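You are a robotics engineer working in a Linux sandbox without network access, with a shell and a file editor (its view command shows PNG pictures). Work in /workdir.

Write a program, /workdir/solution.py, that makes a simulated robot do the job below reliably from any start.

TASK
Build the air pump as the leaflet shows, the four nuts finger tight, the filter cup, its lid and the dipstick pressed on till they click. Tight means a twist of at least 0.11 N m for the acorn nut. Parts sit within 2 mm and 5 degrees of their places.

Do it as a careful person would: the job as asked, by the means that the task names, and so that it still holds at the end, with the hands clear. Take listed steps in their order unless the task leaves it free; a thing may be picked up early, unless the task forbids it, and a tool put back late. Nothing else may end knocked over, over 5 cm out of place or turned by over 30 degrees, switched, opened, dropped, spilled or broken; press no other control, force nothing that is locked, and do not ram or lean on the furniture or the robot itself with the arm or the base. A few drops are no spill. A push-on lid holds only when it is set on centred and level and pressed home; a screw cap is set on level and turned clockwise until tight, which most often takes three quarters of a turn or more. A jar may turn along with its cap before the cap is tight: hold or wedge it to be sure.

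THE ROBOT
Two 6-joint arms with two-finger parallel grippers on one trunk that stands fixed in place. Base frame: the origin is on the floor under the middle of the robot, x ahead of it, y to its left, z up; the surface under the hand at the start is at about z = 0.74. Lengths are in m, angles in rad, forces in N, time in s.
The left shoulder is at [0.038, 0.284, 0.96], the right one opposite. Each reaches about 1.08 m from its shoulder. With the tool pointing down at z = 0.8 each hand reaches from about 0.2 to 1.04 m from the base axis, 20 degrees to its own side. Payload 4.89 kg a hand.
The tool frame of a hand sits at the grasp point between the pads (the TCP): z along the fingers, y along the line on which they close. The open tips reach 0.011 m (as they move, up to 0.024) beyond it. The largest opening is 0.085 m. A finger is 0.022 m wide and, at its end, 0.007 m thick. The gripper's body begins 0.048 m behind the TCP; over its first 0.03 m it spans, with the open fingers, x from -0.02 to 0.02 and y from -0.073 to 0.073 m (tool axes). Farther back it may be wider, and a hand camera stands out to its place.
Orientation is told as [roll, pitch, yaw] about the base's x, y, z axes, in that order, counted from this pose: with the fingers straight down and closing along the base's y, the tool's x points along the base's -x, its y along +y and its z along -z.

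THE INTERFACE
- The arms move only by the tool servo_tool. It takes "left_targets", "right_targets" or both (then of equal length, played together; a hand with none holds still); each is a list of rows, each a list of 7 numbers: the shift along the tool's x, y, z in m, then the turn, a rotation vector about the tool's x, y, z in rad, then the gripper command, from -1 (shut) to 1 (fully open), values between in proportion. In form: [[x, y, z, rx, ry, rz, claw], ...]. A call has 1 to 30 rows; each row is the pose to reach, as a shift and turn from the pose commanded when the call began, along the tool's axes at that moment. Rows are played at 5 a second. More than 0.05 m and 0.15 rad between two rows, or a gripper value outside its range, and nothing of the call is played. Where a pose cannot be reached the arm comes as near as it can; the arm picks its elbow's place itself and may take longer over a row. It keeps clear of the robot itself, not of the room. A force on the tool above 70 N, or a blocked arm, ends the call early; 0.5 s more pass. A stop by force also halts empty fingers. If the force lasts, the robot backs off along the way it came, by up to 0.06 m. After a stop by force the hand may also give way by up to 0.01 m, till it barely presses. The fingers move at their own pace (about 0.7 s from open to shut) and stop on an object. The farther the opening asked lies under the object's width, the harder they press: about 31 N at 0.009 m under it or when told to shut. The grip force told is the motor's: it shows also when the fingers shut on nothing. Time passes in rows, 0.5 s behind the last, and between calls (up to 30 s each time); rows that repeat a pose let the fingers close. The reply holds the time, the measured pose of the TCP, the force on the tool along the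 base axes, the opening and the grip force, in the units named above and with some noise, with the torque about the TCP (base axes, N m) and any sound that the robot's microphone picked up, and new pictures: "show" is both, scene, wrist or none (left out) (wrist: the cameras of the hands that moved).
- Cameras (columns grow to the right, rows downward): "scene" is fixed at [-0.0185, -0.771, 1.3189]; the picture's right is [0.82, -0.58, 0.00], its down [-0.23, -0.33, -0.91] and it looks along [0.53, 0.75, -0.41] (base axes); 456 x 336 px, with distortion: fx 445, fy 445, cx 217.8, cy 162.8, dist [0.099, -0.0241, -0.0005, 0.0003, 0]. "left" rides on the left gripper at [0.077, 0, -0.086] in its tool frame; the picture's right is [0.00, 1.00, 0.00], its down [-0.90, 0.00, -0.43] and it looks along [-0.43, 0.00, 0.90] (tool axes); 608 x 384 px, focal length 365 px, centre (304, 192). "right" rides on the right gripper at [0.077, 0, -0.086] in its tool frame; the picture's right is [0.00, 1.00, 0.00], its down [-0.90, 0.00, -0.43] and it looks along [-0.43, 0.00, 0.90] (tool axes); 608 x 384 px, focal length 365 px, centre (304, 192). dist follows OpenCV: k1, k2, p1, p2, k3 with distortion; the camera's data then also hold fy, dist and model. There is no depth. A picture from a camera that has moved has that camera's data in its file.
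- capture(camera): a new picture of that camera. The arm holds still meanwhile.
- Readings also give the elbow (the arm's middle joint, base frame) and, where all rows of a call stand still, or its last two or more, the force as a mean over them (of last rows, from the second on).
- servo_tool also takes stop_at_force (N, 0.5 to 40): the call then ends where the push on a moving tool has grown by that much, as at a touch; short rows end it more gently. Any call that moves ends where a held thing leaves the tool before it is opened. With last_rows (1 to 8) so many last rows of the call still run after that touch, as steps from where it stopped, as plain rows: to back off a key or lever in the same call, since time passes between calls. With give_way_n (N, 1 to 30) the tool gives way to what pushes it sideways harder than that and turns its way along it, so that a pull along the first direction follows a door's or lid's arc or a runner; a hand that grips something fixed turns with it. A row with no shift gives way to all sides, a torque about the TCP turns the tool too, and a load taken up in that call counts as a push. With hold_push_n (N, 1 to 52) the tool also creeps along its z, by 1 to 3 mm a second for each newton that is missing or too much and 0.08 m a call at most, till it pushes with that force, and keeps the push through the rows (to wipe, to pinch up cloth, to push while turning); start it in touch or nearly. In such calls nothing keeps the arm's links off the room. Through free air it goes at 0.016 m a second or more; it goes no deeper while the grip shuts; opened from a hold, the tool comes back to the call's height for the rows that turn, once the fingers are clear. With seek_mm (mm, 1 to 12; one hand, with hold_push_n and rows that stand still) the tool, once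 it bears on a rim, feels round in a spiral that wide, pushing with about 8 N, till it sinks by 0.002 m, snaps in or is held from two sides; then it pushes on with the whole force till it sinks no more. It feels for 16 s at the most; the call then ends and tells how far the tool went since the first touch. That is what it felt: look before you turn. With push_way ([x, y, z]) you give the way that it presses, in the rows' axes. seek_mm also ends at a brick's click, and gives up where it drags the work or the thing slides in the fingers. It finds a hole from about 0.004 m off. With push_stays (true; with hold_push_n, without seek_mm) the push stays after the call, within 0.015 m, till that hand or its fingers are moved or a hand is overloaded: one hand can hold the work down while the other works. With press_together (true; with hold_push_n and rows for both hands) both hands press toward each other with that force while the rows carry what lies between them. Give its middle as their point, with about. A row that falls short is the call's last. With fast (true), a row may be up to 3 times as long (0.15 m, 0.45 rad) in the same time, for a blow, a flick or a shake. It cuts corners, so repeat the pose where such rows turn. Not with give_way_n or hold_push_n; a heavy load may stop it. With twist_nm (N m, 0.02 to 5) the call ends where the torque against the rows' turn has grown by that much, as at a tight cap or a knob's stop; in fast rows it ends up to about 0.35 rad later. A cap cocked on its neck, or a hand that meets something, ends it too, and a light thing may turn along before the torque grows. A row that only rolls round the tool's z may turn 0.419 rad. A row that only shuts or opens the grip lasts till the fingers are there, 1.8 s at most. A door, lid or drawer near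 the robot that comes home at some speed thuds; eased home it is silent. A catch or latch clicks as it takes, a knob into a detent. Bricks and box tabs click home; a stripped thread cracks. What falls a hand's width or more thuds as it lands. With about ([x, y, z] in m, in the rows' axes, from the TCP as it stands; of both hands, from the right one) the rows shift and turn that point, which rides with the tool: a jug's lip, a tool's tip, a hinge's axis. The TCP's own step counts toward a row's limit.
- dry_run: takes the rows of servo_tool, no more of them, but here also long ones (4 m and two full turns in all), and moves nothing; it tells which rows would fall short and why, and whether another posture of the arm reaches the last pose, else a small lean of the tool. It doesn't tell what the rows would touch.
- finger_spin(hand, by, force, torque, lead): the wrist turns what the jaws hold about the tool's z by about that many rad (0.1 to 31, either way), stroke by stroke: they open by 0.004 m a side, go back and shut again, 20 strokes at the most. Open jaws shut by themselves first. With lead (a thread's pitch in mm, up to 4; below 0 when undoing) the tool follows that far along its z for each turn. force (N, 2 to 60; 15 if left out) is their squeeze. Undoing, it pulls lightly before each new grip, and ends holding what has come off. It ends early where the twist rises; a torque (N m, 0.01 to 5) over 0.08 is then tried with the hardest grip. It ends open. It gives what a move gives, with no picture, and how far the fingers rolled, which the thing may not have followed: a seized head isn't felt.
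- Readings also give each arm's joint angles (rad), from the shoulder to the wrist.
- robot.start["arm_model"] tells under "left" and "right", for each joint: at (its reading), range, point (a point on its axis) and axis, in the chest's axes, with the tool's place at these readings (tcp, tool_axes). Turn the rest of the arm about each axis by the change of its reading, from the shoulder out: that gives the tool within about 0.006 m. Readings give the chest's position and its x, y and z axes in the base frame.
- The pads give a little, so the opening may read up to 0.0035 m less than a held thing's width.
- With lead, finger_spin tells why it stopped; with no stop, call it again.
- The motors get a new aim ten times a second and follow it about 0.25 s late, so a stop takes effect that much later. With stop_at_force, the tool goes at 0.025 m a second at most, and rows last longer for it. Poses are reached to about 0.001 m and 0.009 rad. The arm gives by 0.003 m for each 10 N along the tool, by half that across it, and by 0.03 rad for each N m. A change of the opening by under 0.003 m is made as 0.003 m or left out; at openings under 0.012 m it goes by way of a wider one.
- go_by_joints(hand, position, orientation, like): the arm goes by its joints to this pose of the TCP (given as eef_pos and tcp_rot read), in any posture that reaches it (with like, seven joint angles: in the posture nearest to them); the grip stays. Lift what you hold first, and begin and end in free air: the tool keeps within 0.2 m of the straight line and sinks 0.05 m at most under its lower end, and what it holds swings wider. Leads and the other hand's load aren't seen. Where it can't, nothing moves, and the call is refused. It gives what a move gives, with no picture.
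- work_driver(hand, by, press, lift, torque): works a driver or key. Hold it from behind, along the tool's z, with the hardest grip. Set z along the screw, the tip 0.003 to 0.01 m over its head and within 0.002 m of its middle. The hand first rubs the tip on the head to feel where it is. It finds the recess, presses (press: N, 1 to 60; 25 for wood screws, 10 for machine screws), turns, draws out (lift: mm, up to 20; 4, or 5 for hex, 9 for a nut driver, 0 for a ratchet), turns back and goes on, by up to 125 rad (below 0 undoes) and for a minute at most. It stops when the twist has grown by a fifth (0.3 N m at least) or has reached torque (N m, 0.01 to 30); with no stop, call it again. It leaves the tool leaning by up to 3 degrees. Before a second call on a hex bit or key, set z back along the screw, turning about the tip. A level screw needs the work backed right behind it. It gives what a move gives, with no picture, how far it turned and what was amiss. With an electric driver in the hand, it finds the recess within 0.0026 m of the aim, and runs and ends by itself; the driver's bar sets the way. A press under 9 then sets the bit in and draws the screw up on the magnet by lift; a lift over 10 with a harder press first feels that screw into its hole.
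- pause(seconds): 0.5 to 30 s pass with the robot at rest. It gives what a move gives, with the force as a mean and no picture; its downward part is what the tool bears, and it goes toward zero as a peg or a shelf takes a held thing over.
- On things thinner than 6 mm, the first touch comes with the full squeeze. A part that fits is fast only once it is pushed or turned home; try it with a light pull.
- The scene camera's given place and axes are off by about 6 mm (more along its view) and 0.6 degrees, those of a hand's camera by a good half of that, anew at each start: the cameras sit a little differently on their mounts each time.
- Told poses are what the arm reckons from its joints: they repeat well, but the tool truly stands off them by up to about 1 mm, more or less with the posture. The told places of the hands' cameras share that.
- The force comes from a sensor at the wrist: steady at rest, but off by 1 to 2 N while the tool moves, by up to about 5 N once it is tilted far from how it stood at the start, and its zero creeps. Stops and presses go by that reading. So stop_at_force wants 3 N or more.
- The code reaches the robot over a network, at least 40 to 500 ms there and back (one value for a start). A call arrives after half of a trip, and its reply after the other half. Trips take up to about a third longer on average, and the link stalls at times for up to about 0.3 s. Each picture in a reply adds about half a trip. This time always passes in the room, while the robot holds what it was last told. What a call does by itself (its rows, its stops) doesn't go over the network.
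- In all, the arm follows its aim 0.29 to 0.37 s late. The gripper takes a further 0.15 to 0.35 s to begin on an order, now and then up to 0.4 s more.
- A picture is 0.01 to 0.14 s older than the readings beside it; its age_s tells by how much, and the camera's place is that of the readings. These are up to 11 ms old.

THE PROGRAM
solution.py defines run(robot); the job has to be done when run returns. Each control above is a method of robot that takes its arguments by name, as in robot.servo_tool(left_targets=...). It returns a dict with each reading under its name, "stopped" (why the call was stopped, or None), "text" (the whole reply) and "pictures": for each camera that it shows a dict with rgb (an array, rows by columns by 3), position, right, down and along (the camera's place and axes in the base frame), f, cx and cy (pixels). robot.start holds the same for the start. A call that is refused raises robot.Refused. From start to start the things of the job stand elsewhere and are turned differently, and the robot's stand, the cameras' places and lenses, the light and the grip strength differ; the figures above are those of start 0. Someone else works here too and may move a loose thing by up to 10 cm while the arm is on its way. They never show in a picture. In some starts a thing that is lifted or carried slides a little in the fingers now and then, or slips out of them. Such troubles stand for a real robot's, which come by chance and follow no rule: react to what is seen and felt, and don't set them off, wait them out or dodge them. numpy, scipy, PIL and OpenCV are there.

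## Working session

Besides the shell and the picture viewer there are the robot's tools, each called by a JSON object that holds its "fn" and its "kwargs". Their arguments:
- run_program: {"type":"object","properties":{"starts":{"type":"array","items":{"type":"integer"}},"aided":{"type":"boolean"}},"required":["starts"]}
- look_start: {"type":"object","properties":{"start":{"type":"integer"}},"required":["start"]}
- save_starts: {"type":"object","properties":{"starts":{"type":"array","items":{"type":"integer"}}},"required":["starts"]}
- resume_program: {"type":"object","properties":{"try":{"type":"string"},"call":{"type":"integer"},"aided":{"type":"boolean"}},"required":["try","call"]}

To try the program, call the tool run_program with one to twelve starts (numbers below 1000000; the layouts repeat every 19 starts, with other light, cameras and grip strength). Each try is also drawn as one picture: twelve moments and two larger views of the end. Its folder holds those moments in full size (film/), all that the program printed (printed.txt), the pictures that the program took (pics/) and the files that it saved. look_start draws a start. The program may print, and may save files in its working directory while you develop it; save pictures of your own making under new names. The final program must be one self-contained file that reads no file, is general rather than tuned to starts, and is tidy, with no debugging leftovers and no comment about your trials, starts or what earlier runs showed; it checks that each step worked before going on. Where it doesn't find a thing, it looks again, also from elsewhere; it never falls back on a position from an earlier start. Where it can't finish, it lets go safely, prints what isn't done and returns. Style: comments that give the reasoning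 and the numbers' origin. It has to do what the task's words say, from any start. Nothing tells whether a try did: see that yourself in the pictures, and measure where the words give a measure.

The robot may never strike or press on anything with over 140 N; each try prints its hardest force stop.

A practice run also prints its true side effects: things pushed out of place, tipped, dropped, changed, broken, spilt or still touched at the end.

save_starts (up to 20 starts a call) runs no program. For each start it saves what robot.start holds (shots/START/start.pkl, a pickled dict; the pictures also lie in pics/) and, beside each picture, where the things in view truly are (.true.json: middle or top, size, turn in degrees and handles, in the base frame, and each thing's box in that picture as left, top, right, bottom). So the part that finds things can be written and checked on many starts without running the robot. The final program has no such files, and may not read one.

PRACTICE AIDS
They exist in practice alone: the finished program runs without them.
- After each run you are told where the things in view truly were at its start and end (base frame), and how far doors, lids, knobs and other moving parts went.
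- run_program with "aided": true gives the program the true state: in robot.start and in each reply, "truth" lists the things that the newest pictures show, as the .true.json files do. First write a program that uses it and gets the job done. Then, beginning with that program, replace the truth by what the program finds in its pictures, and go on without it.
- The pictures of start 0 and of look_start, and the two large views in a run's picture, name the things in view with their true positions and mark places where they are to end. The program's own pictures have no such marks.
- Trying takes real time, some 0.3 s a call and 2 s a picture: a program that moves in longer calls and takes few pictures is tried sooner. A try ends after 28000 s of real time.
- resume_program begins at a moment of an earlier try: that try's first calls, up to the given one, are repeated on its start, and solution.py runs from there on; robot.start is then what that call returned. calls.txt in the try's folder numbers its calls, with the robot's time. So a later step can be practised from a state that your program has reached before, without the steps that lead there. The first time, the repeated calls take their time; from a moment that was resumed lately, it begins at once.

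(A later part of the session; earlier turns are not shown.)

```bash
cd /workdir && cat src/f_grasps.py
```

```text
# ---------------------------------------------------------------------------------------------
# Choosing how to take a part and how to set it down
# ---------------------------------------------------------------------------------------------
FROM_ABOVE = np.array([[0, 1, 0], [1, 0, 0], [0, 0, -1.0]])     # the tool in a part's frame, closing along its x
STEEPEST = 64 * DEG     # a hand that leans more has its wrist on the bench


@dataclasses.dataclass
class Hold:
    """A way to hold a part: the tool's pose in the part's frame, and the opening on it."""
    tool: np.ndarray
    width: float
    cost: float
    rough: bool = False     # the part will turn in the closing fingers, so its pose there is not known
    pinch: bool = False     # the finger tips are pressed on the top that the part lies on


@dataclasses.dataclass
class Transfer:
    arm: Arm
    hold: Hold
    opening: float          # before the grip
    goal: np.ndarray        # the part's pose when it is let go
    cost: float


@dataclasses.dataclass
class Seat:
    """Where a part is to end. It meets what guides it `entry` mm above that."""
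    kind: Kind
    frame: np.ndarray
    entry: float
    span: float                              # mm between finger tips that press on its top
    clicks: bool = False
    leans: tuple = (0, 9, -9, 18, -18)       # degrees between the hand and the part's axis

    def raised(self, height):
        return shifted(self.frame, height * MM * UP)


def hold_at(waist, axes, width, across, depth, cost, **how):
    """The hold that has the waist `depth` mm from the finger tips and `across` mm off the pads' middle."""
    place = waist - axes @ (across * MM, 0, tip_reach(width * MM) - depth * MM)
    return Hold(pose(place, axes), width * MM, cost, **how)


def holds_of(kind, leans):
    """The holds of a kind with the hand at these angles (degrees) to its axis, the surest first."""
    grips = [(0, kind.width)] + ([(90, kind.crosswise)] if kind.crosswise else [])
    if kind.turns == 1:
        grips.append((180, kind.width))
    offsets = (0, 12, -12, 24, -24) if kind.width > 50 else (0, 2.5, -2.5, 5, -5)
    holds = [hold_at(kind.waist * MM * UP, turn(z=spin * DEG) @ turn(x=lean * DEG) @ FROM_ABOVE, width, across, depth,
                     0.5 * rank + 1.5 * abs(across) / max(offsets) + 3 * (width > 80))
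             for spin, width in grips for lean in leans for across in offsets for rank, depth in enumerate(kind.depths)]
    return sorted(holds, key=lambda hold: hold.cost)


def pinches_of(kind):
    """Holds for a thin part that lies flat on a top, good for a short way only.

    Level finger tips ride up over so low an edge. With the hand leaning a little, one corner of
    each pad gets right down to the top, and the part is taken just inside these corners.
    """
    offsets = (0, 12, -12) if kind.width > 50 else (0,)
    return [hold_at(np.array([0, offset, 0.4 + 1.5 * abs(np.sin(lean * DEG))]) * MM, turn(x=lean * DEG) @ FROM_ABOVE,
                    kind.width, -9.5 * np.sign(lean), 0, 3 + abs(offset) / 8 + abs(lean) / 8, pinch=True)
            for lean in (8, -8, 18, -18) for offset in offsets]


def rough_holds(part):
    """Holds that are not square to a part, for one that lies too close to something for a true hold."""
    kind, holds = part.kind, []
    # What the fingers may take: its corners, the height of its middle, and its width. Both in mm.
    handles = [(kind.shape.corners, kind.height / MM / 2 if part.lying and kind.height < 0.03 else kind.waist, kind.width)]
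    if kind is DIPSTICK and part.lying:
        handles.append((lathe((3.8, 0), (3.8, 8)) * MM, 3, 3.8))       # the end of its rod
    for (corners, middle, size), side, lean, cant in itertools.product(
            handles, np.arange(0, 360, 10) * DEG, np.arange(-54, 55, 9) * DEG, (0, 12, -12)):
        axes = tool_axes(side, lean) @ turn(x=cant * DEG)
        width = np.ptp(corners @ part.frame[:3, :3].T @ axes[:, 1]) / MM
        if width < min(80, 1.6 * size):
            # A leaning hand takes the part with the lower half of its pads, to keep their corners off the bench.
            holds += [hold_at(middle * MM * UP, part.frame[:3, :3].T @ axes, width, across - 7 * axes[2, 0], depth,
                              4 + width / size + abs(lean) + abs(cant) / 8 - depth / 8 + abs(across) / 5 + 2 * (size < 5), rough=True)
                      for across in (0, 5, -5) for depth in (4, 2)]
    return sorted(holds, key=lambda hold: hold.cost)


def depth_of(kind, hold):
    """How far the tool has to draw back till its finger tips are clear of the part."""
    return tip_reach(hold.width) - apply(inverse(hold.tool), kind.shape.corners)[:, 2].min()


def cheapest(arm, tools, openings, solids, bound=np.inf, origin=None):
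    """The cost and number of the tool pose with least against it.

    That is an awkward arm, a long turn from the `origin`, a leaning hand and little room. The cost
    is inf if no pose can be had at all the openings for less than `bound`.
    """
    start = None if origin is None else arm.joints(origin)
    tools = np.array(tools)
    leans = np.arccos(np.minimum(1, -tools[:, 2, 2].clip(-1)))
    # The two fingers have to reach down about equally far.
    costs = np.array([2 * lean ** 2 + 0.6 * arm.strain(tool, start) if lean < STEEPEST and abs(tool[2, 1]) < 0.25 else np.inf
                      for tool, lean in zip(tools, leans)])
    hands = [gripper_balls(round(opening, 4)) for opening in openings]
    # For each group: the least room, ample room, and the cost of lacking it. The fingers have little margin to give up.
    groups = ([(fingers, max(0, solids.slack - 1.5 * MM), 3 * MM, 0.25) for fingers, _, _ in hands]
              + [(links, 0, 12 * MM, 0.5) for _, links, _ in hands] + [(hands[0][2], 0, 12 * MM, 1.0)])
    for balls, least, ample, weight in groups:
        alive = np.flatnonzero(costs < bound)
        if len(alive):
            room = solids.clearance(moved_balls(tools[alive], balls)) - least
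            costs[alive] += np.where(room < 0, np.inf, weight * np.maximum(0, 1 - room / ample))
    for number in np.argsort(costs):
        # The arm also has to be able to come and go.
        tool = tools[number]
        if costs[number] < bound and all(
                arm.clearance(near, [], solids) > 0.005 and solids.clearance(moved_balls(near, hands[0][2])) > 0
                for near in (tool, backed(tool, 0.02), backed(tool, 0.04), shifted(tool, 0.025 * UP))):
            if arm.escape(backed(tool, 0.04), tool[2, 3] + 0.24, hands[0][2:], solids):
                return costs[number], number
    return np.inf, None


def best_pick(arm, part, hold, solids, bound):
    """The cheapest of a hold's equal turns on a part as it lies: the cost, the turned hold, the opening."""
    best = np.inf, hold, OPEN
    turned = hold.tool[None] if hold.rough else part.kind.same_turns @ hold.tool
    for margin, extra in ((6 * MM, 0), (3 * MM, 0.8))[hold.pinch:]:     # between each pad and the part, before they close
        opening = min(OPEN, hold.width + 2 * margin)
        cost, number = cheapest(arm, part.frame @ turned, (opening, hold.width), solids, min(bound, best[0]) - extra)
        if number is not None:
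            best = cost + extra, dataclasses.replace(hold, tool=turned[number]), opening
    return best


def best_place(arm, hold, goals, solids, bound=np.inf, origin=None):
    """The cheapest of some poses to let a held part go at, and its cost."""
    cost, number = cheapest(arm, goals @ hold.tool, (min(OPEN, hold.width + 7 * MM), hold.width), solids, bound, origin)
    return cost, None if number is None else goals[number]


def release_pose(arm, hold, seat, solids, origin=None):
    """The cost of bringing a part to its seat with a hold, and the lowest pose down to which the hand can go along."""
    for height in (*range(8), *range(8, 80, 4)):
        if height < max(seat.entry - 4.5, seat.entry / 2):      # far enough down its guides to drop straight
            cost, goal = best_place(arm, hold, seat.raised(height) @ seat.kind.same_turns, solids, origin=origin)
            if goal is not None:
                return cost + min(1.0, height / 8), goal
    return np.inf, None


class Planner:
    """The ways to bring one part nearer to its seat. Each gives a Transfer, or None if it cannot be done."""

    def __init__(self, bench, arms, part, seat, slack=0.0):
        self.bench, self.arms, self.seat, self.kind = bench, arms, seat, part.kind
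        self.origin, self.solids = part.waist, bench.solids([part])
        self.squeezed = bench.solids([part], slack=slack)       # what the hand keeps clear of as it takes the part

    def transfer(self, part, holds, place):
        """A cheap way to take the part with one of the holds; `place` gives the cost and pose of letting it go.

        The first arm is preferred. The surest holds come first, so the search ends after a few finds.
        """
        best, finds = Transfer(None, None, OPEN, None, np.inf), 0
        for hold, (rank, arm) in itertools.product(holds, enumerate(self.arms)):
            if hold.cost >= best.cost - 0.3 or finds == 12:
                break
            cost = hold.cost + 0.6 * rank
            pick_cost, turned, opening = best_pick(arm, part, hold, self.squeezed, best.cost - cost)
            if pick_cost < np.inf:
                place_cost, goal = place(arm, turned, part.frame @ turned.tool)
                finds += goal is not None
                if cost + pick_cost + place_cost < best.cost:
                    best = Transfer(arm, turned, opening, goal, cost + pick_cost + place_cost)
        return best if finds else None

    def spots(self):
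        """Roomy spots on the bench, from which an arm can take the part on to its seat; the nearest first."""
        def reaches(arm, point):
            return any(arm.joints(pose(point + 0.03 * UP, tool_axes(side))) is not None for side in (0, np.pi))

        seat = self.seat.frame[:3, 3]
        arms = [arm for arm in self.arms if reaches(arm, seat)]
        spots = np.array([self.bench.spot(x, y) for x in range(-170, 101, 15) for y in range(-540, 451, 15)])
        room = self.solids.distances(spots + 5 * MM * UP)[1:].min(0) - self.kind.width * MM / 2
        costs = (np.linalg.norm(spots - self.origin, axis=1) + np.linalg.norm(spots - seat, axis=1)
                 + 12 * np.maximum(0, 0.06 - room))
        chosen = []
        for index in np.argsort(costs):
            spot = spots[index]
            if (room[index] > 0.025 and len(chosen) < 12 and all(math.dist(spot, other) > 0.05 for other in chosen)
                    and any(reaches(arm, spot * 1.03) for arm in arms)):
                chosen.append(spot)
        return chosen

    def set_down(self, choices, arm, hold, origin):
        """The cost and pose of the best place on the bench; `choices` are stacks of poses, the likeliest first."""
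        # A finger's corner may reach the bench first; the part then drops these last millimetres.
        hand = moved_balls(min(choices[0] @ hold.tool, key=lambda tool: tool[2, 2]), np.vstack(gripper_balls(hold.width)))
        drop = max(0.6 * MM, self.bench.height + 0.2 * MM - (hand[:, 2] - hand[:, 3]).min())
        best = np.inf, None
        for number, goals in enumerate(choices if drop < 3.5 * MM else ()):
            extra = 0.1 * number + drop / (3 * MM)
            cost, goal = best_place(arm, hold, pose(drop * UP) @ goals, self.solids, best[0] - extra, origin)
            if goal is not None:
                best = cost + extra, shifted(goal, -drop * UP)
        return best

    def to_seat(self, part):
        holds = holds_of(self.kind, self.seat.leans)
        if self.kind is NUT:        # to be turned, it is held by two flats on the tool's axis
            holds = [hold for hold in holds if hold.width < 15 * MM and np.hypot(*hold.tool[:2, 3]) < 0.1 * MM]
        return self.transfer(part, holds, lambda arm, hold, origin: release_pose(arm, hold, self.seat, self.solids, origin))

    def leads_on(self, goal):
        """Whether a part that is put down at this pose can be taken on from there."""
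        part = Part(self.kind, goal)
        return self.kind is not self.seat.kind or self.to_seat(part) or part.lying and self.to_stand(part)

    def to_stand(self, part):
        """Puts a part where it is easily taken again: upright, on a rack if it is thin, on its side if it is upside down."""
        def distance(goals):
            return math.dist(Part(kind, goals[0]).waist[:2], self.origin[:2])

        kind = self.kind
        if kind.thin:
            holds = sorted(pinches_of(kind) + holds_of(kind, range(-63, 64, 9)), key=lambda hold: hold.cost)
            choices = sorted((rack @ kind.same_turns for rack in self.bench.racks(kind)
                              if self.solids.clearance(moved_balls(shifted(rack, 2 * MM * UP), kind.balls)) > 0), key=distance)
        else:
            # To turn a part, the hand takes it leaning one way and lets it go leaning the other way.
            leans = (135, 126, 144, 117, 108) if part.upturned else (54, 45, 36) if part.lying else (0, 9, 18, 27, 36)
            holds = holds_of(kind, sorted({*leans, *np.negative(leans)}, key=lambda lean: leans.index(abs(lean))))
            rest, turns = (ON_SIDE, kind.same_turns) if part.upturned else (UPRIGHT, [np.eye(4)])
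            choices = [np.array([kind.resting(rest, spot, yaw) @ same for yaw in np.arange(0, 360, 20) * DEG for same in turns])
                       for spot in self.spots]
        choices = [goals for goals in choices if kind is not DIPSTICK and (distance(goals) > 0.01 or part.frame[2, 2] < 0.99)]
        for _ in range(6):
            transfer = choices and self.transfer(part, holds, functools.partial(self.set_down, choices))
            if not transfer:
                break
            if self.leads_on(transfer.goal):
                return transfer
            choices = [goals for goals in choices if math.dist(goals[0][:2, 3], transfer.goal[:2, 3]) > 0.04]
        return None

    def to_open_spot(self, part):
        """Moves a part, as it rests, to where the hand has room to take it on, or just out of another one's way."""
        holds = holds_of(self.kind, range(-126, 127, 9)) + rough_holds(part)
        holds = list(itertools.islice((hold for hold in holds if any(
            best_pick(arm, part, hold, self.squeezed, np.inf)[0] < np.inf for arm in self.arms)), 60))
        # To take a lying part on, the hand leans toward its top; the easiest such postures are tried first.
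        options = [(min(arm.strain(pose(spot, tool_axes(way + side * np.pi, (0.5 - side) * 80 * DEG)))
                        for arm in self.arms for side in (0, 1)) + 0.15 * number, way, spot)
                   for number, spot in enumerate(self.spots if holds else ()) for way in np.arange(0, 360, 45) * DEG]
        for _, way, spot in sorted(options, key=lambda option: option[0])[:40]:
            goal = self.kind.resting(part.frame[:3, :3], spot, way - bearing(part.frame[:3, 2]))
            transfer = self.transfer(part, holds, functools.partial(self.set_down, [goal[None]]))
            if transfer and (self.leads_on(goal) or self.to_stand(Part(self.kind, goal))):
                return transfer
        return None
```

```bash
cd /workdir && sed -n 1,300p src/g_job.py
```

```text
# ---------------------------------------------------------------------------------------------
# The job
# ---------------------------------------------------------------------------------------------
BENCH_HEIGHT = 0.74     # as the task tells it; the pump's fit corrects it
PITCH = 1.25            # mm: the studs are M8
PUSHES = (14, 23, 34)   # push fits take 6 to 30 N, and the sensor may be off by a few


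class Job:
    def __init__(self, robot):
        self.robot = robot
        self.arms = [Arm(robot, "left"), Arm(robot, "right")]
        self.bench = None
        self.busy = None            # the arm that is over the bench
        self.held = None            # the part in its fingers
        self.hold = None
        self.last_seen = None       # where to look first for the part that is wanted
        self.astray = None          # the kind of a part that has left its place and is not accounted for

    # ----- moving and looking -----------------------------------------------------------------
    def solids(self, without=()):
        if self.bench is None:      # nothing on the bench is as high as the hands are at the start
            return Solids([block(pose(), (150, 2000), (-2000, 2000), (0, 1045))])
        return self.bench.solids(without)

    def use(self, arm):
        """Parks the other arm beside the bench, so that the two never meet."""
        for other in self.arms:
            if other is not arm and self.busy in (other, None):
                other.travel(pose((0.35, 0.7 * other.side, 1.12), tool_axes(np.pi)), self.solids())
        self.busy = arm

    def look(self, arm, target, distance, tilt=15, earlier=(), without=()):
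        """A view of a point, from about `tilt` degrees off the vertical and from another side than the earlier ones."""
        self.use(arm)
        solids, hand = self.solids(), arm.hand
        screens = self.solids(without)
        options, now = [], arm.joints(arm.aim)
        for side, slant, farther in itertools.product(np.arange(0, 360, 30) * DEG, (0, 15, 30, 45), (0, 0.05, 0.11)):
            axes = tool_axes(side, (slant - 25.45) * DEG)
            camera = pose(axes=axes) @ arm.mount
            # The point is put a little above the picture's middle, clear of the fingers.
            sight = camera[:3, :3] @ unit(np.array([0, -0.1, 1]))
            tool = pose(target - (distance + farther) * sight - camera[:3, 3], axes)
            if arm.joints(tool) is not None:
                alike = sum(max(0, 1 - angle_between(sight, target - view.eye) / (35 * DEG)) for view in earlier)
                options.append((abs(slant - tilt) / 30 + 12 * farther + arm.strain(tool, now) + 4 * alike, tool))
        options.sort(key=lambda option: option[0])
        probes = target + 0.008 * np.array([(0, 0, 0), (1, 0, 0), (-1, 0, 0), (0, 1, 0), (0, -1, 0)])
        for hidden_allowed in (0, 2, 5):
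            for _, tool in options:
                hidden = screens.hide((tool @ arm.mount)[:3, 3], probes).sum() if hidden_allowed < 5 else 0
                if hidden <= hidden_allowed and arm.clearance(tool, hand, solids) > 0.008 and arm.path(arm.aim, tool, solids):
                    arm.travel(tool, solids)
                    return arm.picture()
        return None

    def nearest_arms(self, point):
        return sorted(self.arms, key=lambda arm: np.linalg.norm(apply(arm.mirror, arm.shoulder) - point)
                      - 0.15 * (arm is self.busy))

    def glance(self, target, distance, **how):
        """A list with the view of the first arm that can take it."""
        for arm in self.nearest_arms(target):
            view = self.look(arm, target, distance, **how)
            if view:
                return [view.mask_fingers()]
        return []

    # ----- getting to know the bench ----------------------------------------------------------
    def find_pump(self):
        """The pump's pose to a few mm, from high above."""
        body = Shape([prism(slab(114, 140, 1, 0, x=-11), 6.3), prism(slab(74, 100, 12, 6), 80)])
        for x, y in ((0.55, 0.1), (0.8, 0.15), (0.55, -0.3), (0.55, 0.45), (0.35, 0), (0.8, -0.3)):
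            for view in self.glance(np.array([x, y, BENCH_HEIGHT]), 0.52, tilt=0):
                tries = []
                for pixel in peaks(cv2.blur(view.paint("pump blue"), (91, 91)), 0.15, 61, 3):
                    spot = view.on_level(pixel, BENCH_HEIGHT + 0.02) - 0.02 * UP
                    for yaw in np.arange(-30, 31, 6) * DEG:
                        frame = view.centred(body, pose(spot, turn(z=yaw)), "pump blue")
                        for _ in range(2):
                            frame[:3, 3] = view.on_level(view.pixels(view.slide(PUMP, frame, 30)[:3, 3]), BENCH_HEIGHT)
                        frame = fit(PUMP, frame, [view], (0.01, 0.01, 0.005, 0, 0, 0.1))
                        tries.append((view.support(PUMP, frame), frame))
                score, frame = max(tries, key=lambda scored: scored[0], default=(0, None))
                if score > 0.55:
                    return frame
        raise Failed("the pump is nowhere to be seen")

    def survey(self):
        """Measures the pump, both cameras' mounts, the fittings and the loose parts."""
        self.bench = Bench(self.find_pump())
        views = []
        for arm in self.nearest_arms(self.bench.spot(0, 0)):
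            own, agreement = [], 0
            for tilt in (15, 30, 30, 30, 45, 45):
                own += filter(None, [self.look(arm, self.bench.spot(0, 0, 142), 0.25, tilt, own)])
                if len(own) >= 4:
                    pump, mount = calibrate(PUMP, self.bench.pump, own)
                    agreement = np.median([min(view.support(PUMP, pump), view.support(finger_shape(view.gap), view.tool))
                                           for view in own])
                    if agreement > 0.7:     # a true fit has about 0.8 of its edges borne out
                        break
            if agreement < 0.5:
                raise Failed(f"the {arm.name} camera does not show the pump as it should be")
            arm.mount = mount
            if views:
                shift = self.bench.pump[:3, 3] - pump[:3, 3]
                arm.rebase(shift)
                for view in own:
                    view.tool, view.camera = shifted(view.tool, shift), shifted(view.camera, shift)
            else:
                self.bench = Bench(pump)
            for x, y in ((-130, 130), (60, 130), (60, 380), (-130, 380)):
                own += filter(None, [self.look(arm, self.bench.spot(x, y * arm.side), 0.36, 0)])
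            views += [view.mask_fingers() for view in own]
        if not self.bench.measure_fittings(views):
            raise Failed("the board with the plates or the strip with the washers is not to be seen")
        self.bench.loose = self.bench.recognise(views, KINDS)
        # What is still missing may be hidden, and would be in the way there.
        self.search(lambda: not any(map(self.bench.lacking, KINDS)), 6)

    def search(self, done, most=None):
        """Looks round where a part was last and then all over the bench, till `done` says so."""
        bench = self.bench
        near = bench.spot(0, 0) if self.last_seen is None else np.array([*self.last_seen[:2], bench.height])
        spots = [bench.spot(x, y) for x, y in itertools.product((-120, 95), (0, -150, 150, -310, 310, -470, 450))]
        spots.sort(key=lambda spot: math.dist(spot, near))
        looks = [(near, 0.26, 0), (near, 0.22, 30)] if math.dist(near, bench.spot(0, 0)) > 0.06 else []
        looks += [(spot, 0.28, 0) for spot in spots] + [(spot, 0.22, 30) for spot in spots]
        views = []
        for target, distance, tilt in looks[:most]:
            if done():
                break
            views += self.glance(target, distance, tilt=tilt, earlier=views[-1:] if tilt else ())
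            bench.loose += bench.recognise(views[-2:], KINDS, bench.loose)

    def find(self, kind):
        """The loose parts of a kind. If the first search shows none, it may have been knocked over."""
        def parts():
            return [part for part in self.bench.loose if part.kind is kind]

        self.search(parts, 6)
        if not parts():
            self.bench.fallen.add(kind)
            self.search(parts)
        if not parts():
            raise Failed(f"no {kind.name} is to be seen")
        return parts()

    def trace(self, seat):
        """Looks for the part that has gone astray; tells whether it has dropped onto its seat."""
        bench, kind = self.bench, self.astray
        lacking = bench.lacking(kind)
        bench.fallen.add(kind)
        if kind is seat.kind and math.dist(self.last_seen[:2], seat.frame[:2, 3]) < 0.05:
            if self.seen_on(Part(kind, seat.frame), seat):
                return True
            # It may lie on what is built so far, or across the studs.
            top = max([DECK] + [bench.local(apply(part.frame, part.kind.shape.bodies[0]))[:, 2].max()
                                for part in bench.built if part.kind.width > 50])
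            bench.loose += bench.recognise(self.glance(bench.spot(0, 0, top + 10), 0.2, tilt=0), [kind], bench.loose,
                                           (top, STUD_TOP, (top + STUD_TOP) / 2))
        self.search(lambda: bench.lacking(kind) < lacking)
        self.astray = None
        return False

    def update(self, part, views):
        """Measures a loose part anew; one that the last view does not show is struck from the list."""
        others = [other for other in self.bench.loose if other is not part]
        found = self.bench.measure(part.kind, part.frame, views, self.solids([part]))
        if len(views) == 1:
            # At first sight from near by, other ways of lying are weighed too.
            rivals = self.bench.recognise(views, [part.kind], others)
            found = max([found] + [rival for rival in rivals if clash(rival, part)], key=score_of)
        else:
            # The arm is off by up to 1 mm, differently in each posture, so the latest view has the last word.
            found.frame = fit(part.kind.shape, found.frame, views[-1:], (MM, MM, 0, 0, 0, 0), (4, 3, 2, 1, 1),
                              views[-1].camera[:3, :3])
        if judge(part.kind, found.frame, views[-1:]) < 0.8 * SURE or any(clash(found, other) for other in others):
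            self.bench.loose = others + self.bench.recognise(views[-1:], [part.kind], others)
            if len(self.bench.loose) == len(others):        # unlisted, it would be in the way unawares
                self.astray = part.kind
            raise Mishap(f"the {part.kind.name} is not where it was")
        part.frame, part.score = found.frame, found.score

    # ----- taking and putting down ------------------------------------------------------------
    def choose(self, parts, seat, slack=0.0):
        """Which of these parts to take, how, and whether straight to the seat."""
        arms = sorted(self.arms, key=lambda arm: arm is not self.busy)
        for way in (Planner.to_seat, Planner.to_stand, Planner.to_open_spot):
            for part in sorted(parts, key=lambda part: part.lying):
                if part.kind is seat.kind or way is Planner.to_open_spot:
                    transfer = way(Planner(self.bench, arms, part, seat, slack), part)
                    if transfer:
                        return transfer, part, way is Planner.to_seat
        return None, parts[0], False

    def fetch(self, seat):
        """Takes a part for a seat; gives the pose to put it down at if it cannot go straight there."""
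        transfer, part, _ = self.choose(self.find(seat.kind), seat)
        self.last_seen = part.waist
        arms = [transfer.arm] if transfer else self.nearest_arms(part.waist)
        view = next(filter(None, (self.look(arm, part.waist, 0.16 + part.kind.width * MM / 2, without=[part])
                                  for arm in arms)), None)
        if view is None:
            raise Mishap(f"no camera can be brought to the {part.kind.name}")
        self.update(part, [view.mask_fingers()])
        transfer, part, straight = self.choose([part], seat)
        near = sorted((other for other in self.bench.loose if math.dist(other.waist, part.waist) < 0.08),
                      key=lambda other: math.dist(other.waist, part.waist))
        # Else what lies closest to it has to go first, or at last the hand gives up some of its safety margins.
        for parts, slack in ((near[1:], 0), (near, 2 * MM), (near, 4 * MM)):
            if parts and transfer is None:
                transfer, part, straight = self.choose(parts, seat, slack)
        if transfer is None:
            raise Failed(f"there is no way to grip the {seat.kind.name} where it lies")
        self.use(transfer.arm)
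        self.take(part, transfer, view)
        return None if straight else transfer.goal

    def take(self, part, transfer, first_view):
        """Looks at a part once more from just above, grips it and lifts it."""
        arm, hold, kind = transfer.arm, transfer.hold, part.kind
        arm.opening = transfer.opening
        depth = depth_of(kind, hold)
        arm.travel(backed(part.frame @ hold.tool, max(0.04, depth + 0.02)), self.solids())
        self.update(part, [first_view, arm.picture().mask_fingers()])
        tool = part.frame @ hold.tool
        arm.settle(backed(tool, depth + 3 * MM))
        # The finger tips reach farther as they close.
        growth = tip_reach(hold.width) - tip_reach(transfer.opening)
        skimming = self.solids([part]).clearance(moved_balls(shifted(tool, -2.5 * MM * UP), gripper_balls(hold.width)[0])) < 0
        if hold.pinch:
            arm.feel((depth + growth + 6 * MM) * tool[:3, 2], 3, step=MM)
            touched = True
        else:
            touched = arm.feel((depth + 3 * MM) * tool[:3, 2], 5)
        if touched and (tool[:3, 3] - arm.measured[:3, 3]) @ tool[:3, 2] > 2 * MM:
            raise Mishap(f"a finger met something over the {kind.name}")
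        if hold.pinch:
            arm.press(4)        # keeps the tips down; a harder push flicks the part away
        elif touched and growth > 1.2 * MM:
            arm.play([backed(arm.aim, growth - 0.7 * MM)])
        elif not touched and part.lying and hold.width < 18 * MM and skimming:
            # So low a part is taken by little more than the pads' corners, and every millimetre counts.
            arm.feel(-2.5 * MM * UP, 3, step=MM)
        # The pads give by up to 3.5 mm, and a part may turn in them to its narrowest.
        widths = [hold.width, *([kind.width * MM] if hold.rough else []), *([kind.crosswise * MM] if kind is NUT else [])]
        arm.grip(min(widths) - 10 * MM)
        if not (min(widths) + arm.opening) / 2 < arm.gap < max(widths) + 2 * MM:
            raise Mishap(f"the fingers did not close on the {kind.name}")
        # The pads have drawn the part to their middle.
        gripped = inverse(arm.measured) @ part.frame
        gripped[1, 3] -= apply(gripped, kind.waist * MM * UP)[1]
        self.bench.loose.remove(part)
        self.held, self.hold = part, dataclasses.replace(hold, tool=inverse(gripped), width=arm.gap)
        self.astray, arm.load = kind, moved_balls(gripped, kind.balls)
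        if hold.pinch:
            arm.move(shifted(arm.aim, 6 * MM * UP), step=0.6 * MM)
        arm.move(shifted(arm.aim, 0.025 * UP))

    def still_held(self):
        """Empty fingers close on to the opening asked, 10 mm under the part's width."""
        return self.held is not None and self.busy.gap > (self.hold.width + self.busy.opening) / 2

    def look_in_hand(self):
        """Measures how the part sits in the fingers, since it may have slid on the way."""
        arm, kind = self.busy, self.held.kind
        view = arm.picture().mask_fingers()
        arm.unloaded = np.array(arm.reading("mean force"))
        if not self.still_held():
            raise Mishap(f"the {kind.name} has slipped out of the fingers")
        if not self.hold.rough:
            frame = in_fingers(kind, view.tool @ inverse(self.hold.tool), view)
            self.hold = dataclasses.replace(self.hold, tool=inverse(frame) @ view.tool)

    def let_go(self):
        """Opens just enough and rises clear of the part."""
        arm, rise = self.busy, depth_of(self.held.kind, self.hold) + 8 * MM
        arm.grip(self.hold.width + 7 * MM)
        self.held, arm.load = None, None
        arm.move(shifted(arm.aim, rise * UP))

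    def put_down(self, goal):
        """Sets the held part down by feel, where it is to rest at this pose."""
        arm, part = self.busy, self.held
        above = shifted(goal, 0.014 * UP)
        arm.travel(above @ self.hold.tool, self.solids())
        self.look_in_hand()
        arm.settle(above @ self.hold.tool)
        arm.feel(-0.02 * UP, 4)
        if (arm.measured @ inverse(self.hold.tool))[2, 3] > goal[2, 3] + 7 * MM and goal is not part.frame:
            raise Mishap(f"the {part.kind.name} does not get down to the bench")
        part.frame = goal
        self.last_seen, self.astray = part.waist, None
        self.bench.loose.append(part)
        self.let_go()

    def recover(self):
```

```bash
cd /workdir && sed -n 300,560p src/g_job.py
```

```text
    def recover(self):
        """Frees the hand after a mishap; a part that it still holds is put back where it lay."""
        arm = self.busy
        arm.ease(8)         # the sensor alone may be off by 5 N
        if self.held and not self.still_held():
            self.last_seen, self.held, arm.load = arm.measured[:3, 3], None, None
        else:
            arm.shunned.append(arm.bound_for)
        if not self.held:
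            arm.grip(max(arm.opening, arm.gap + 6 * MM))
        arm.move(shifted(arm.aim, 0.04 * UP))
        if self.held:
            self.put_down(self.held.frame)

    # ----- setting in -------------------------------------------------------------------------
    def bring(self, goal):
        """Carries the held part to a tool pose over the pump.

        It goes low over the bench and rises only beside the pump, so that it has not far to fall
        if it slips on the way.
        """
        def exposure(*ends):
            """The heights over the lowest way, summed over the rows."""
            paths = [arm.path(a, b, solids) for a, b in zip(ends, ends[1:])]
            return np.inf if None in paths else sum(max(0, tool[2, 3] - floor - 0.03) for legs in paths for tool in rows_of(legs))

        arm, solids = self.busy, self.solids()
        hand = arm.hand
        floor = self.bench.height + goal[2, 3] - moved_balls(goal, np.vstack(hand))[:, 2].min()
        feet = []
        for out, side, height in itertools.product((0.085, 0.1, 0.12, 0.15, 0.19), np.arange(0, 360, 22.5) * DEG, (0.035, 0.06)):
            foot = pose((*(goal[:3, 3] + out * heading(side))[:2], floor + height), goal[:3, :3])
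            # Farther out, higher up and toward the bench's near edge are each a little worse.
            feet.append((math.dist(foot[:3, 3], arm.aim[:3, 3]) + 2 * out + 2 * height + 0.05 * max(0, -np.cos(side)), foot))
        ways, tried = [(exposure(arm.aim, goal), [goal])], []
        for _, foot in sorted(feet, key=lambda foot: foot[0]) if arm.aim[2, 3] < goal[2, 3] - 0.02 else ():
            if len(tried) < 7 and all(math.dist(foot[:3, 3], other[:3, 3]) > 0.03 for other in tried) and all(
                    arm.clearance(shifted(foot, up * UP), hand, solids) > 0.01 for up in np.arange(0, goal[2, 3] - foot[2, 3], 0.02)):
                tried.append(foot)
                ways.append((exposure(arm.aim, foot, goal), [foot, goal]))
        for stop in min(ways, key=lambda way: way[0])[1]:
            arm.travel(stop, solids)

    def set_in(self, seat):
        """Brings the held part over its seat and lowers it by feel; tells whether the hand can go along all the way."""
        arm = self.busy
        # The part never sits in the fingers quite as planned. The last way is felt, so it may be a little tighter.
        tight = self.bench.solids(slack=1.5 * MM)
        for _ in range(3):
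            _, goal = release_pose(arm, self.hold, seat, self.solids(), arm.aim)
            if goal is None:
                _, goal = release_pose(arm, self.hold, seat, tight, arm.aim)
            if goal is None:
                break
            over = pose(seat.raised(seat.entry + 7)[:3, 3], goal[:3, :3])
            self.bring(over @ self.hold.tool)
            self.look_in_hand()
            if best_place(arm, self.hold, goal[None], tight)[1] is None:
                continue
            arm.settle(over @ self.hold.tool)
            if self.lower(seat, goal):
                return goal[2, 3] < seat.frame[2, 3] + 2.5 * MM
            arm.move(over @ self.hold.tool)
        raise Mishap(f"the {seat.kind.name} does not go onto its seat")

    def lower(self, seat, goal):
        """Feels the held part down to a pose; tells whether it got there."""
        def lacking():
            return (arm.measured @ inverse(self.hold.tool))[2, 3] - goal[2, 3]

        arm = self.busy
        # A nut stops on the start of the thread, and what clicks stops 4 mm over its seat.
        enough = (seat.entry - 1 if seat.kind is NUT else 5.5 if seat.clicks else 1.5) * MM
        for _ in range(3):
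            before = lacking()
            arm.feel(-(before + 1.5 * MM) * UP, 5)
            if lacking() < enough or lacking() > before - 1.5 * MM:
                break
        if lacking() > enough and seat.kind is not NUT:
            arm.press(10, seek_mm=3)
            arm.ease()
        if not self.still_held():
            raise Mishap(f"the {seat.kind.name} has slipped out of the fingers")
        return lacking() < enough + (2.5 * MM if seat.kind is NUT else 0)

    def screw_on(self):
        """Runs the held nut down its stud till the twist is well over the 0.11 N m that count as tight."""
        arm, travelled = self.busy, 0
        self.held, arm.load = None, None
        for _ in range(6):
            # Each call ends with the fingers open.
            arm.note(self.robot.finger_spin(hand=arm.name, by=20, force=20, torque=0.2, lead=PITCH))
            arm.aim, arm.opening, arm.sureness = arm.measured, arm.gap, 0
            travelled += PITCH * arm.reply["fingers rolled"] / (2 * np.pi)
            reason = str(arm.reply["stopped"])
            # The thread takes the nut 7.5 mm down; a twist before that is not yet the washer.
            tight = "torque asked" in reason and travelled > 6
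            if tight or "nothing" in reason:
                break
        arm.move(shifted(arm.aim, 0.025 * UP))
        return tight

    def push_home(self):
        """Pushes harder step by step, till there is a click or the fingers slide down the part."""
        arm = self.busy
        clicks, floor = arm.clicks, arm.measured[2, 3] - 8 * MM
        for force in PUSHES:
            arm.press(force)
            if arm.clicks > clicks or arm.measured[2, 3] < floor:
                break
        arm.ease()

    def tamp(self, part, seat):
        """Presses a part home with the finger tips on its top."""
        kind = seat.kind
        top = kind.shape.bodies[0 if kind is HEAD else -1][:, 2].max() * UP
        holds = [hold_at(top, turn(x=lean * DEG) @ FROM_ABOVE, seat.span, 0, -11 * abs(np.sin(lean * DEG)), 0)
                 for lean in (0, 9, -9, 18, -18, 27, -27)]
        solids = self.solids([part])
        plans = [(*release_pose(arm, hold, seat, solids), arm, hold) for arm in self.arms for hold in holds]
        _, goal, arm, hold = min(plans, key=lambda plan: plan[0] - 0.5 * (plan[2] is self.busy))
        if goal is None:
            return
        self.use(arm)
        arm.opening = hold.width
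        over = pose(seat.raised(min(seat.entry, 60) + 10)[:3, 3], goal[:3, :3]) @ hold.tool
        arm.travel(over, self.solids())
        arm.tare()
        arm.feel((goal @ hold.tool)[:3, 3] - over[:3, 3] - 2.5 * MM * UP, 8)
        if seat.clicks:
            self.push_home()
        arm.move(over)

    def seen_on(self, part, seat):
        """Whether pictures show the part on its seat; if so, its pose is set to what they show."""
        kind, views, top = seat.kind, [], apply(seat.frame, seat.kind.height * UP)
        inward = turn(z=bearing(self.bench.pump[:3, 3] - top))
        for tilt in (30, 15, 30):
            for view in self.glance(top, 0.17, tilt=tilt, earlier=views, without=[part]):
                for shape in pump_above(self.bench.local(top)[2]):
                    view.mask(shape, self.bench.pump)
                views.append(view)
                frame = fit(kind.shape, seat.frame, views, (0.001, 0.001, 0.002, 0.02, 0.02, 0.3 if kind is NUT else 0.01))
                off = inverse(seat.frame) @ frame
                # Parts on their seats score 0.4 to 0.9, empty seats 0.25 at most. But the head's round
                # corner looks like the outer half of a washer, so there the inner half has to show.
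                shown = judge(kind, frame, views) > 0.32 and (
                    kind is not WASHER or view.support(HALF_WASHER, pose(frame[:3, 3], inward)) > 0.4)
                # Heights are seen less surely than places, and a part that hangs on its guides is far higher.
                if shown and np.hypot(*off[:2, 3]) < 2 * MM and abs(off[2, 3]) < 3 * MM and angle_between(off[:3, 2], UP) < 4 * DEG:
                    part.frame = frame
                    return True
        return False

    def clicks(self):
        return sum(arm.clicks for arm in self.arms)

    def fasten(self, seat):
        """Sets the held part on its seat, screws or pushes it home and lets it go; tells whether a nut got tight."""
        self.last_seen, clicks = seat.frame[:3, 3], self.clicks()
        down = self.set_in(seat)
        if seat.kind is NUT:
            return self.screw_on()
        if down and seat.clicks and self.clicks() == clicks:
            self.push_home()
            self.hold.tool = inverse(seat.frame) @ self.busy.aim        # the fingers may have slid down it
        self.let_go()
        return False

    def confirm(self, seat, clicks):
        """Presses home a part that has not clicked or does not sit, and makes sure in pictures that it is on."""
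        part = Part(seat.kind, seat.frame)
        self.bench.built.append(part)
        if seat.clicks and self.clicks() == clicks:
            self.tamp(part, seat)
        if not self.seen_on(part, seat):
            if seat.kind is not NUT:
                self.tamp(part, seat)
            if not self.seen_on(part, seat):
                raise Mishap(f"the {seat.kind.name} is not on its seat")
        self.astray = None
        return part.frame

    def install(self, seat):
        """Gets a part onto a seat, by way of the bench where needed; gives its pose there."""
        self.last_seen, troubled, tight, done, clicks = None, False, False, len(self.bench.built), self.clicks()
        for arm in self.arms:
            arm.shunned.clear()
        for _ in range(30):         # a pinch often needs several tries
            try:
                if troubled:
                    self.recover()
                    troubled = False
                if not (self.astray and self.trace(seat)):
                    stopover = self.fetch(seat)
                    if stopover is not None:
                        self.put_down(stopover)
                        continue
                    tight = self.fasten(seat)
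                frame = self.confirm(seat, clicks)
                if seat.kind is NUT and not tight or seat.clicks and self.clicks() == clicks:
                    raise Failed(f"the {seat.kind.name} is on, but not fast")
                return frame
            except (Mishap, self.robot.Refused) as mishap:
                print(f"Trying again: {mishap}.")
                del self.bench.built[done:]
                troubled = True
        raise Failed(f"the {seat.kind.name} could not be fitted")

    def build(self):
        """The leaflet's steps. Heights are those of the parts' undersides over the bench."""
        def at(x, y, z, base=None):
            middle = self.bench.spot(0, 0) if base is None else base[:3, 3]
            return pose((*middle[:2], self.bench.height), self.bench.pump[:3, :3]) @ pose(np.array([x, y, z]) * MM)

        def stack(kind, z):
            return self.install(Seat(kind, at(0, 0, z), STUD_TOP - z, 44))

        stack(BASE_GASKET, DECK)
        stack(CYLINDER, 86)
        stack(COPPER_GASKET, 146)
        valve_plate = stack(VALVE_PLATE, 148)
        self.install(Seat(INTAKE_VALVE, at(0, POCKET, 151, valve_plate), 5, 0))
        self.install(Seat(OUTLET_VALVE, at(0, -POCKET, 151, valve_plate), 5, 0))
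        stack(HEAD_GASKET, 156)
        head = stack(HEAD, 157.5)
        for x, y in STUDS:
            self.install(Seat(WASHER, at(x, y, 183.5), STUD_TOP - 183.5, 10))
        for x, y in STUDS:
            self.install(Seat(NUT, at(x, y, 185.1), STUD_TOP - 185.1, 0, leans=(0,)))
        cup = self.install(Seat(CUP, at(0, SPIGOT, 183.5, head), 7.5, 28, clicks=True))
        self.install(Seat(ELEMENT, at(0, 0, 192.5, cup), 9.5, 14))
        self.install(Seat(LID, at(0, 0, 193.5, cup), 22, 15, clicks=True))
        # The hand has to lean away from the cylinder; this way round its camera sees the rod from the side.
        self.install(Seat(DIPSTICK, at(TUBE, 0, 15.2), 46, 0, clicks=True, leans=(-27, -36, -45, -54)))

    def withdraw(self):
        """Puts down what is still held and takes the hands away."""
        try:
            if self.held:
                self.recover()
            self.use(None)
        except (Mishap, self.robot.Refused) as trouble:
            print(f"The hands stay where they are: {trouble}.")


def run(robot):
    job = Job(robot)
    try:
        job.survey()
        job.build()
        print("The pump is built.")
    except Exception as trouble:        # whatever it is, the hands have to let go and get clear
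        built = [part.kind for part in job.bench.built] if job.bench else []
        print(f"Stopped: {trouble}.")
        print("Not fitted: " + ", ".join(kind.name for kind in KINDS if built.count(kind) < kind.count) + ".")
    job.withdraw()
```

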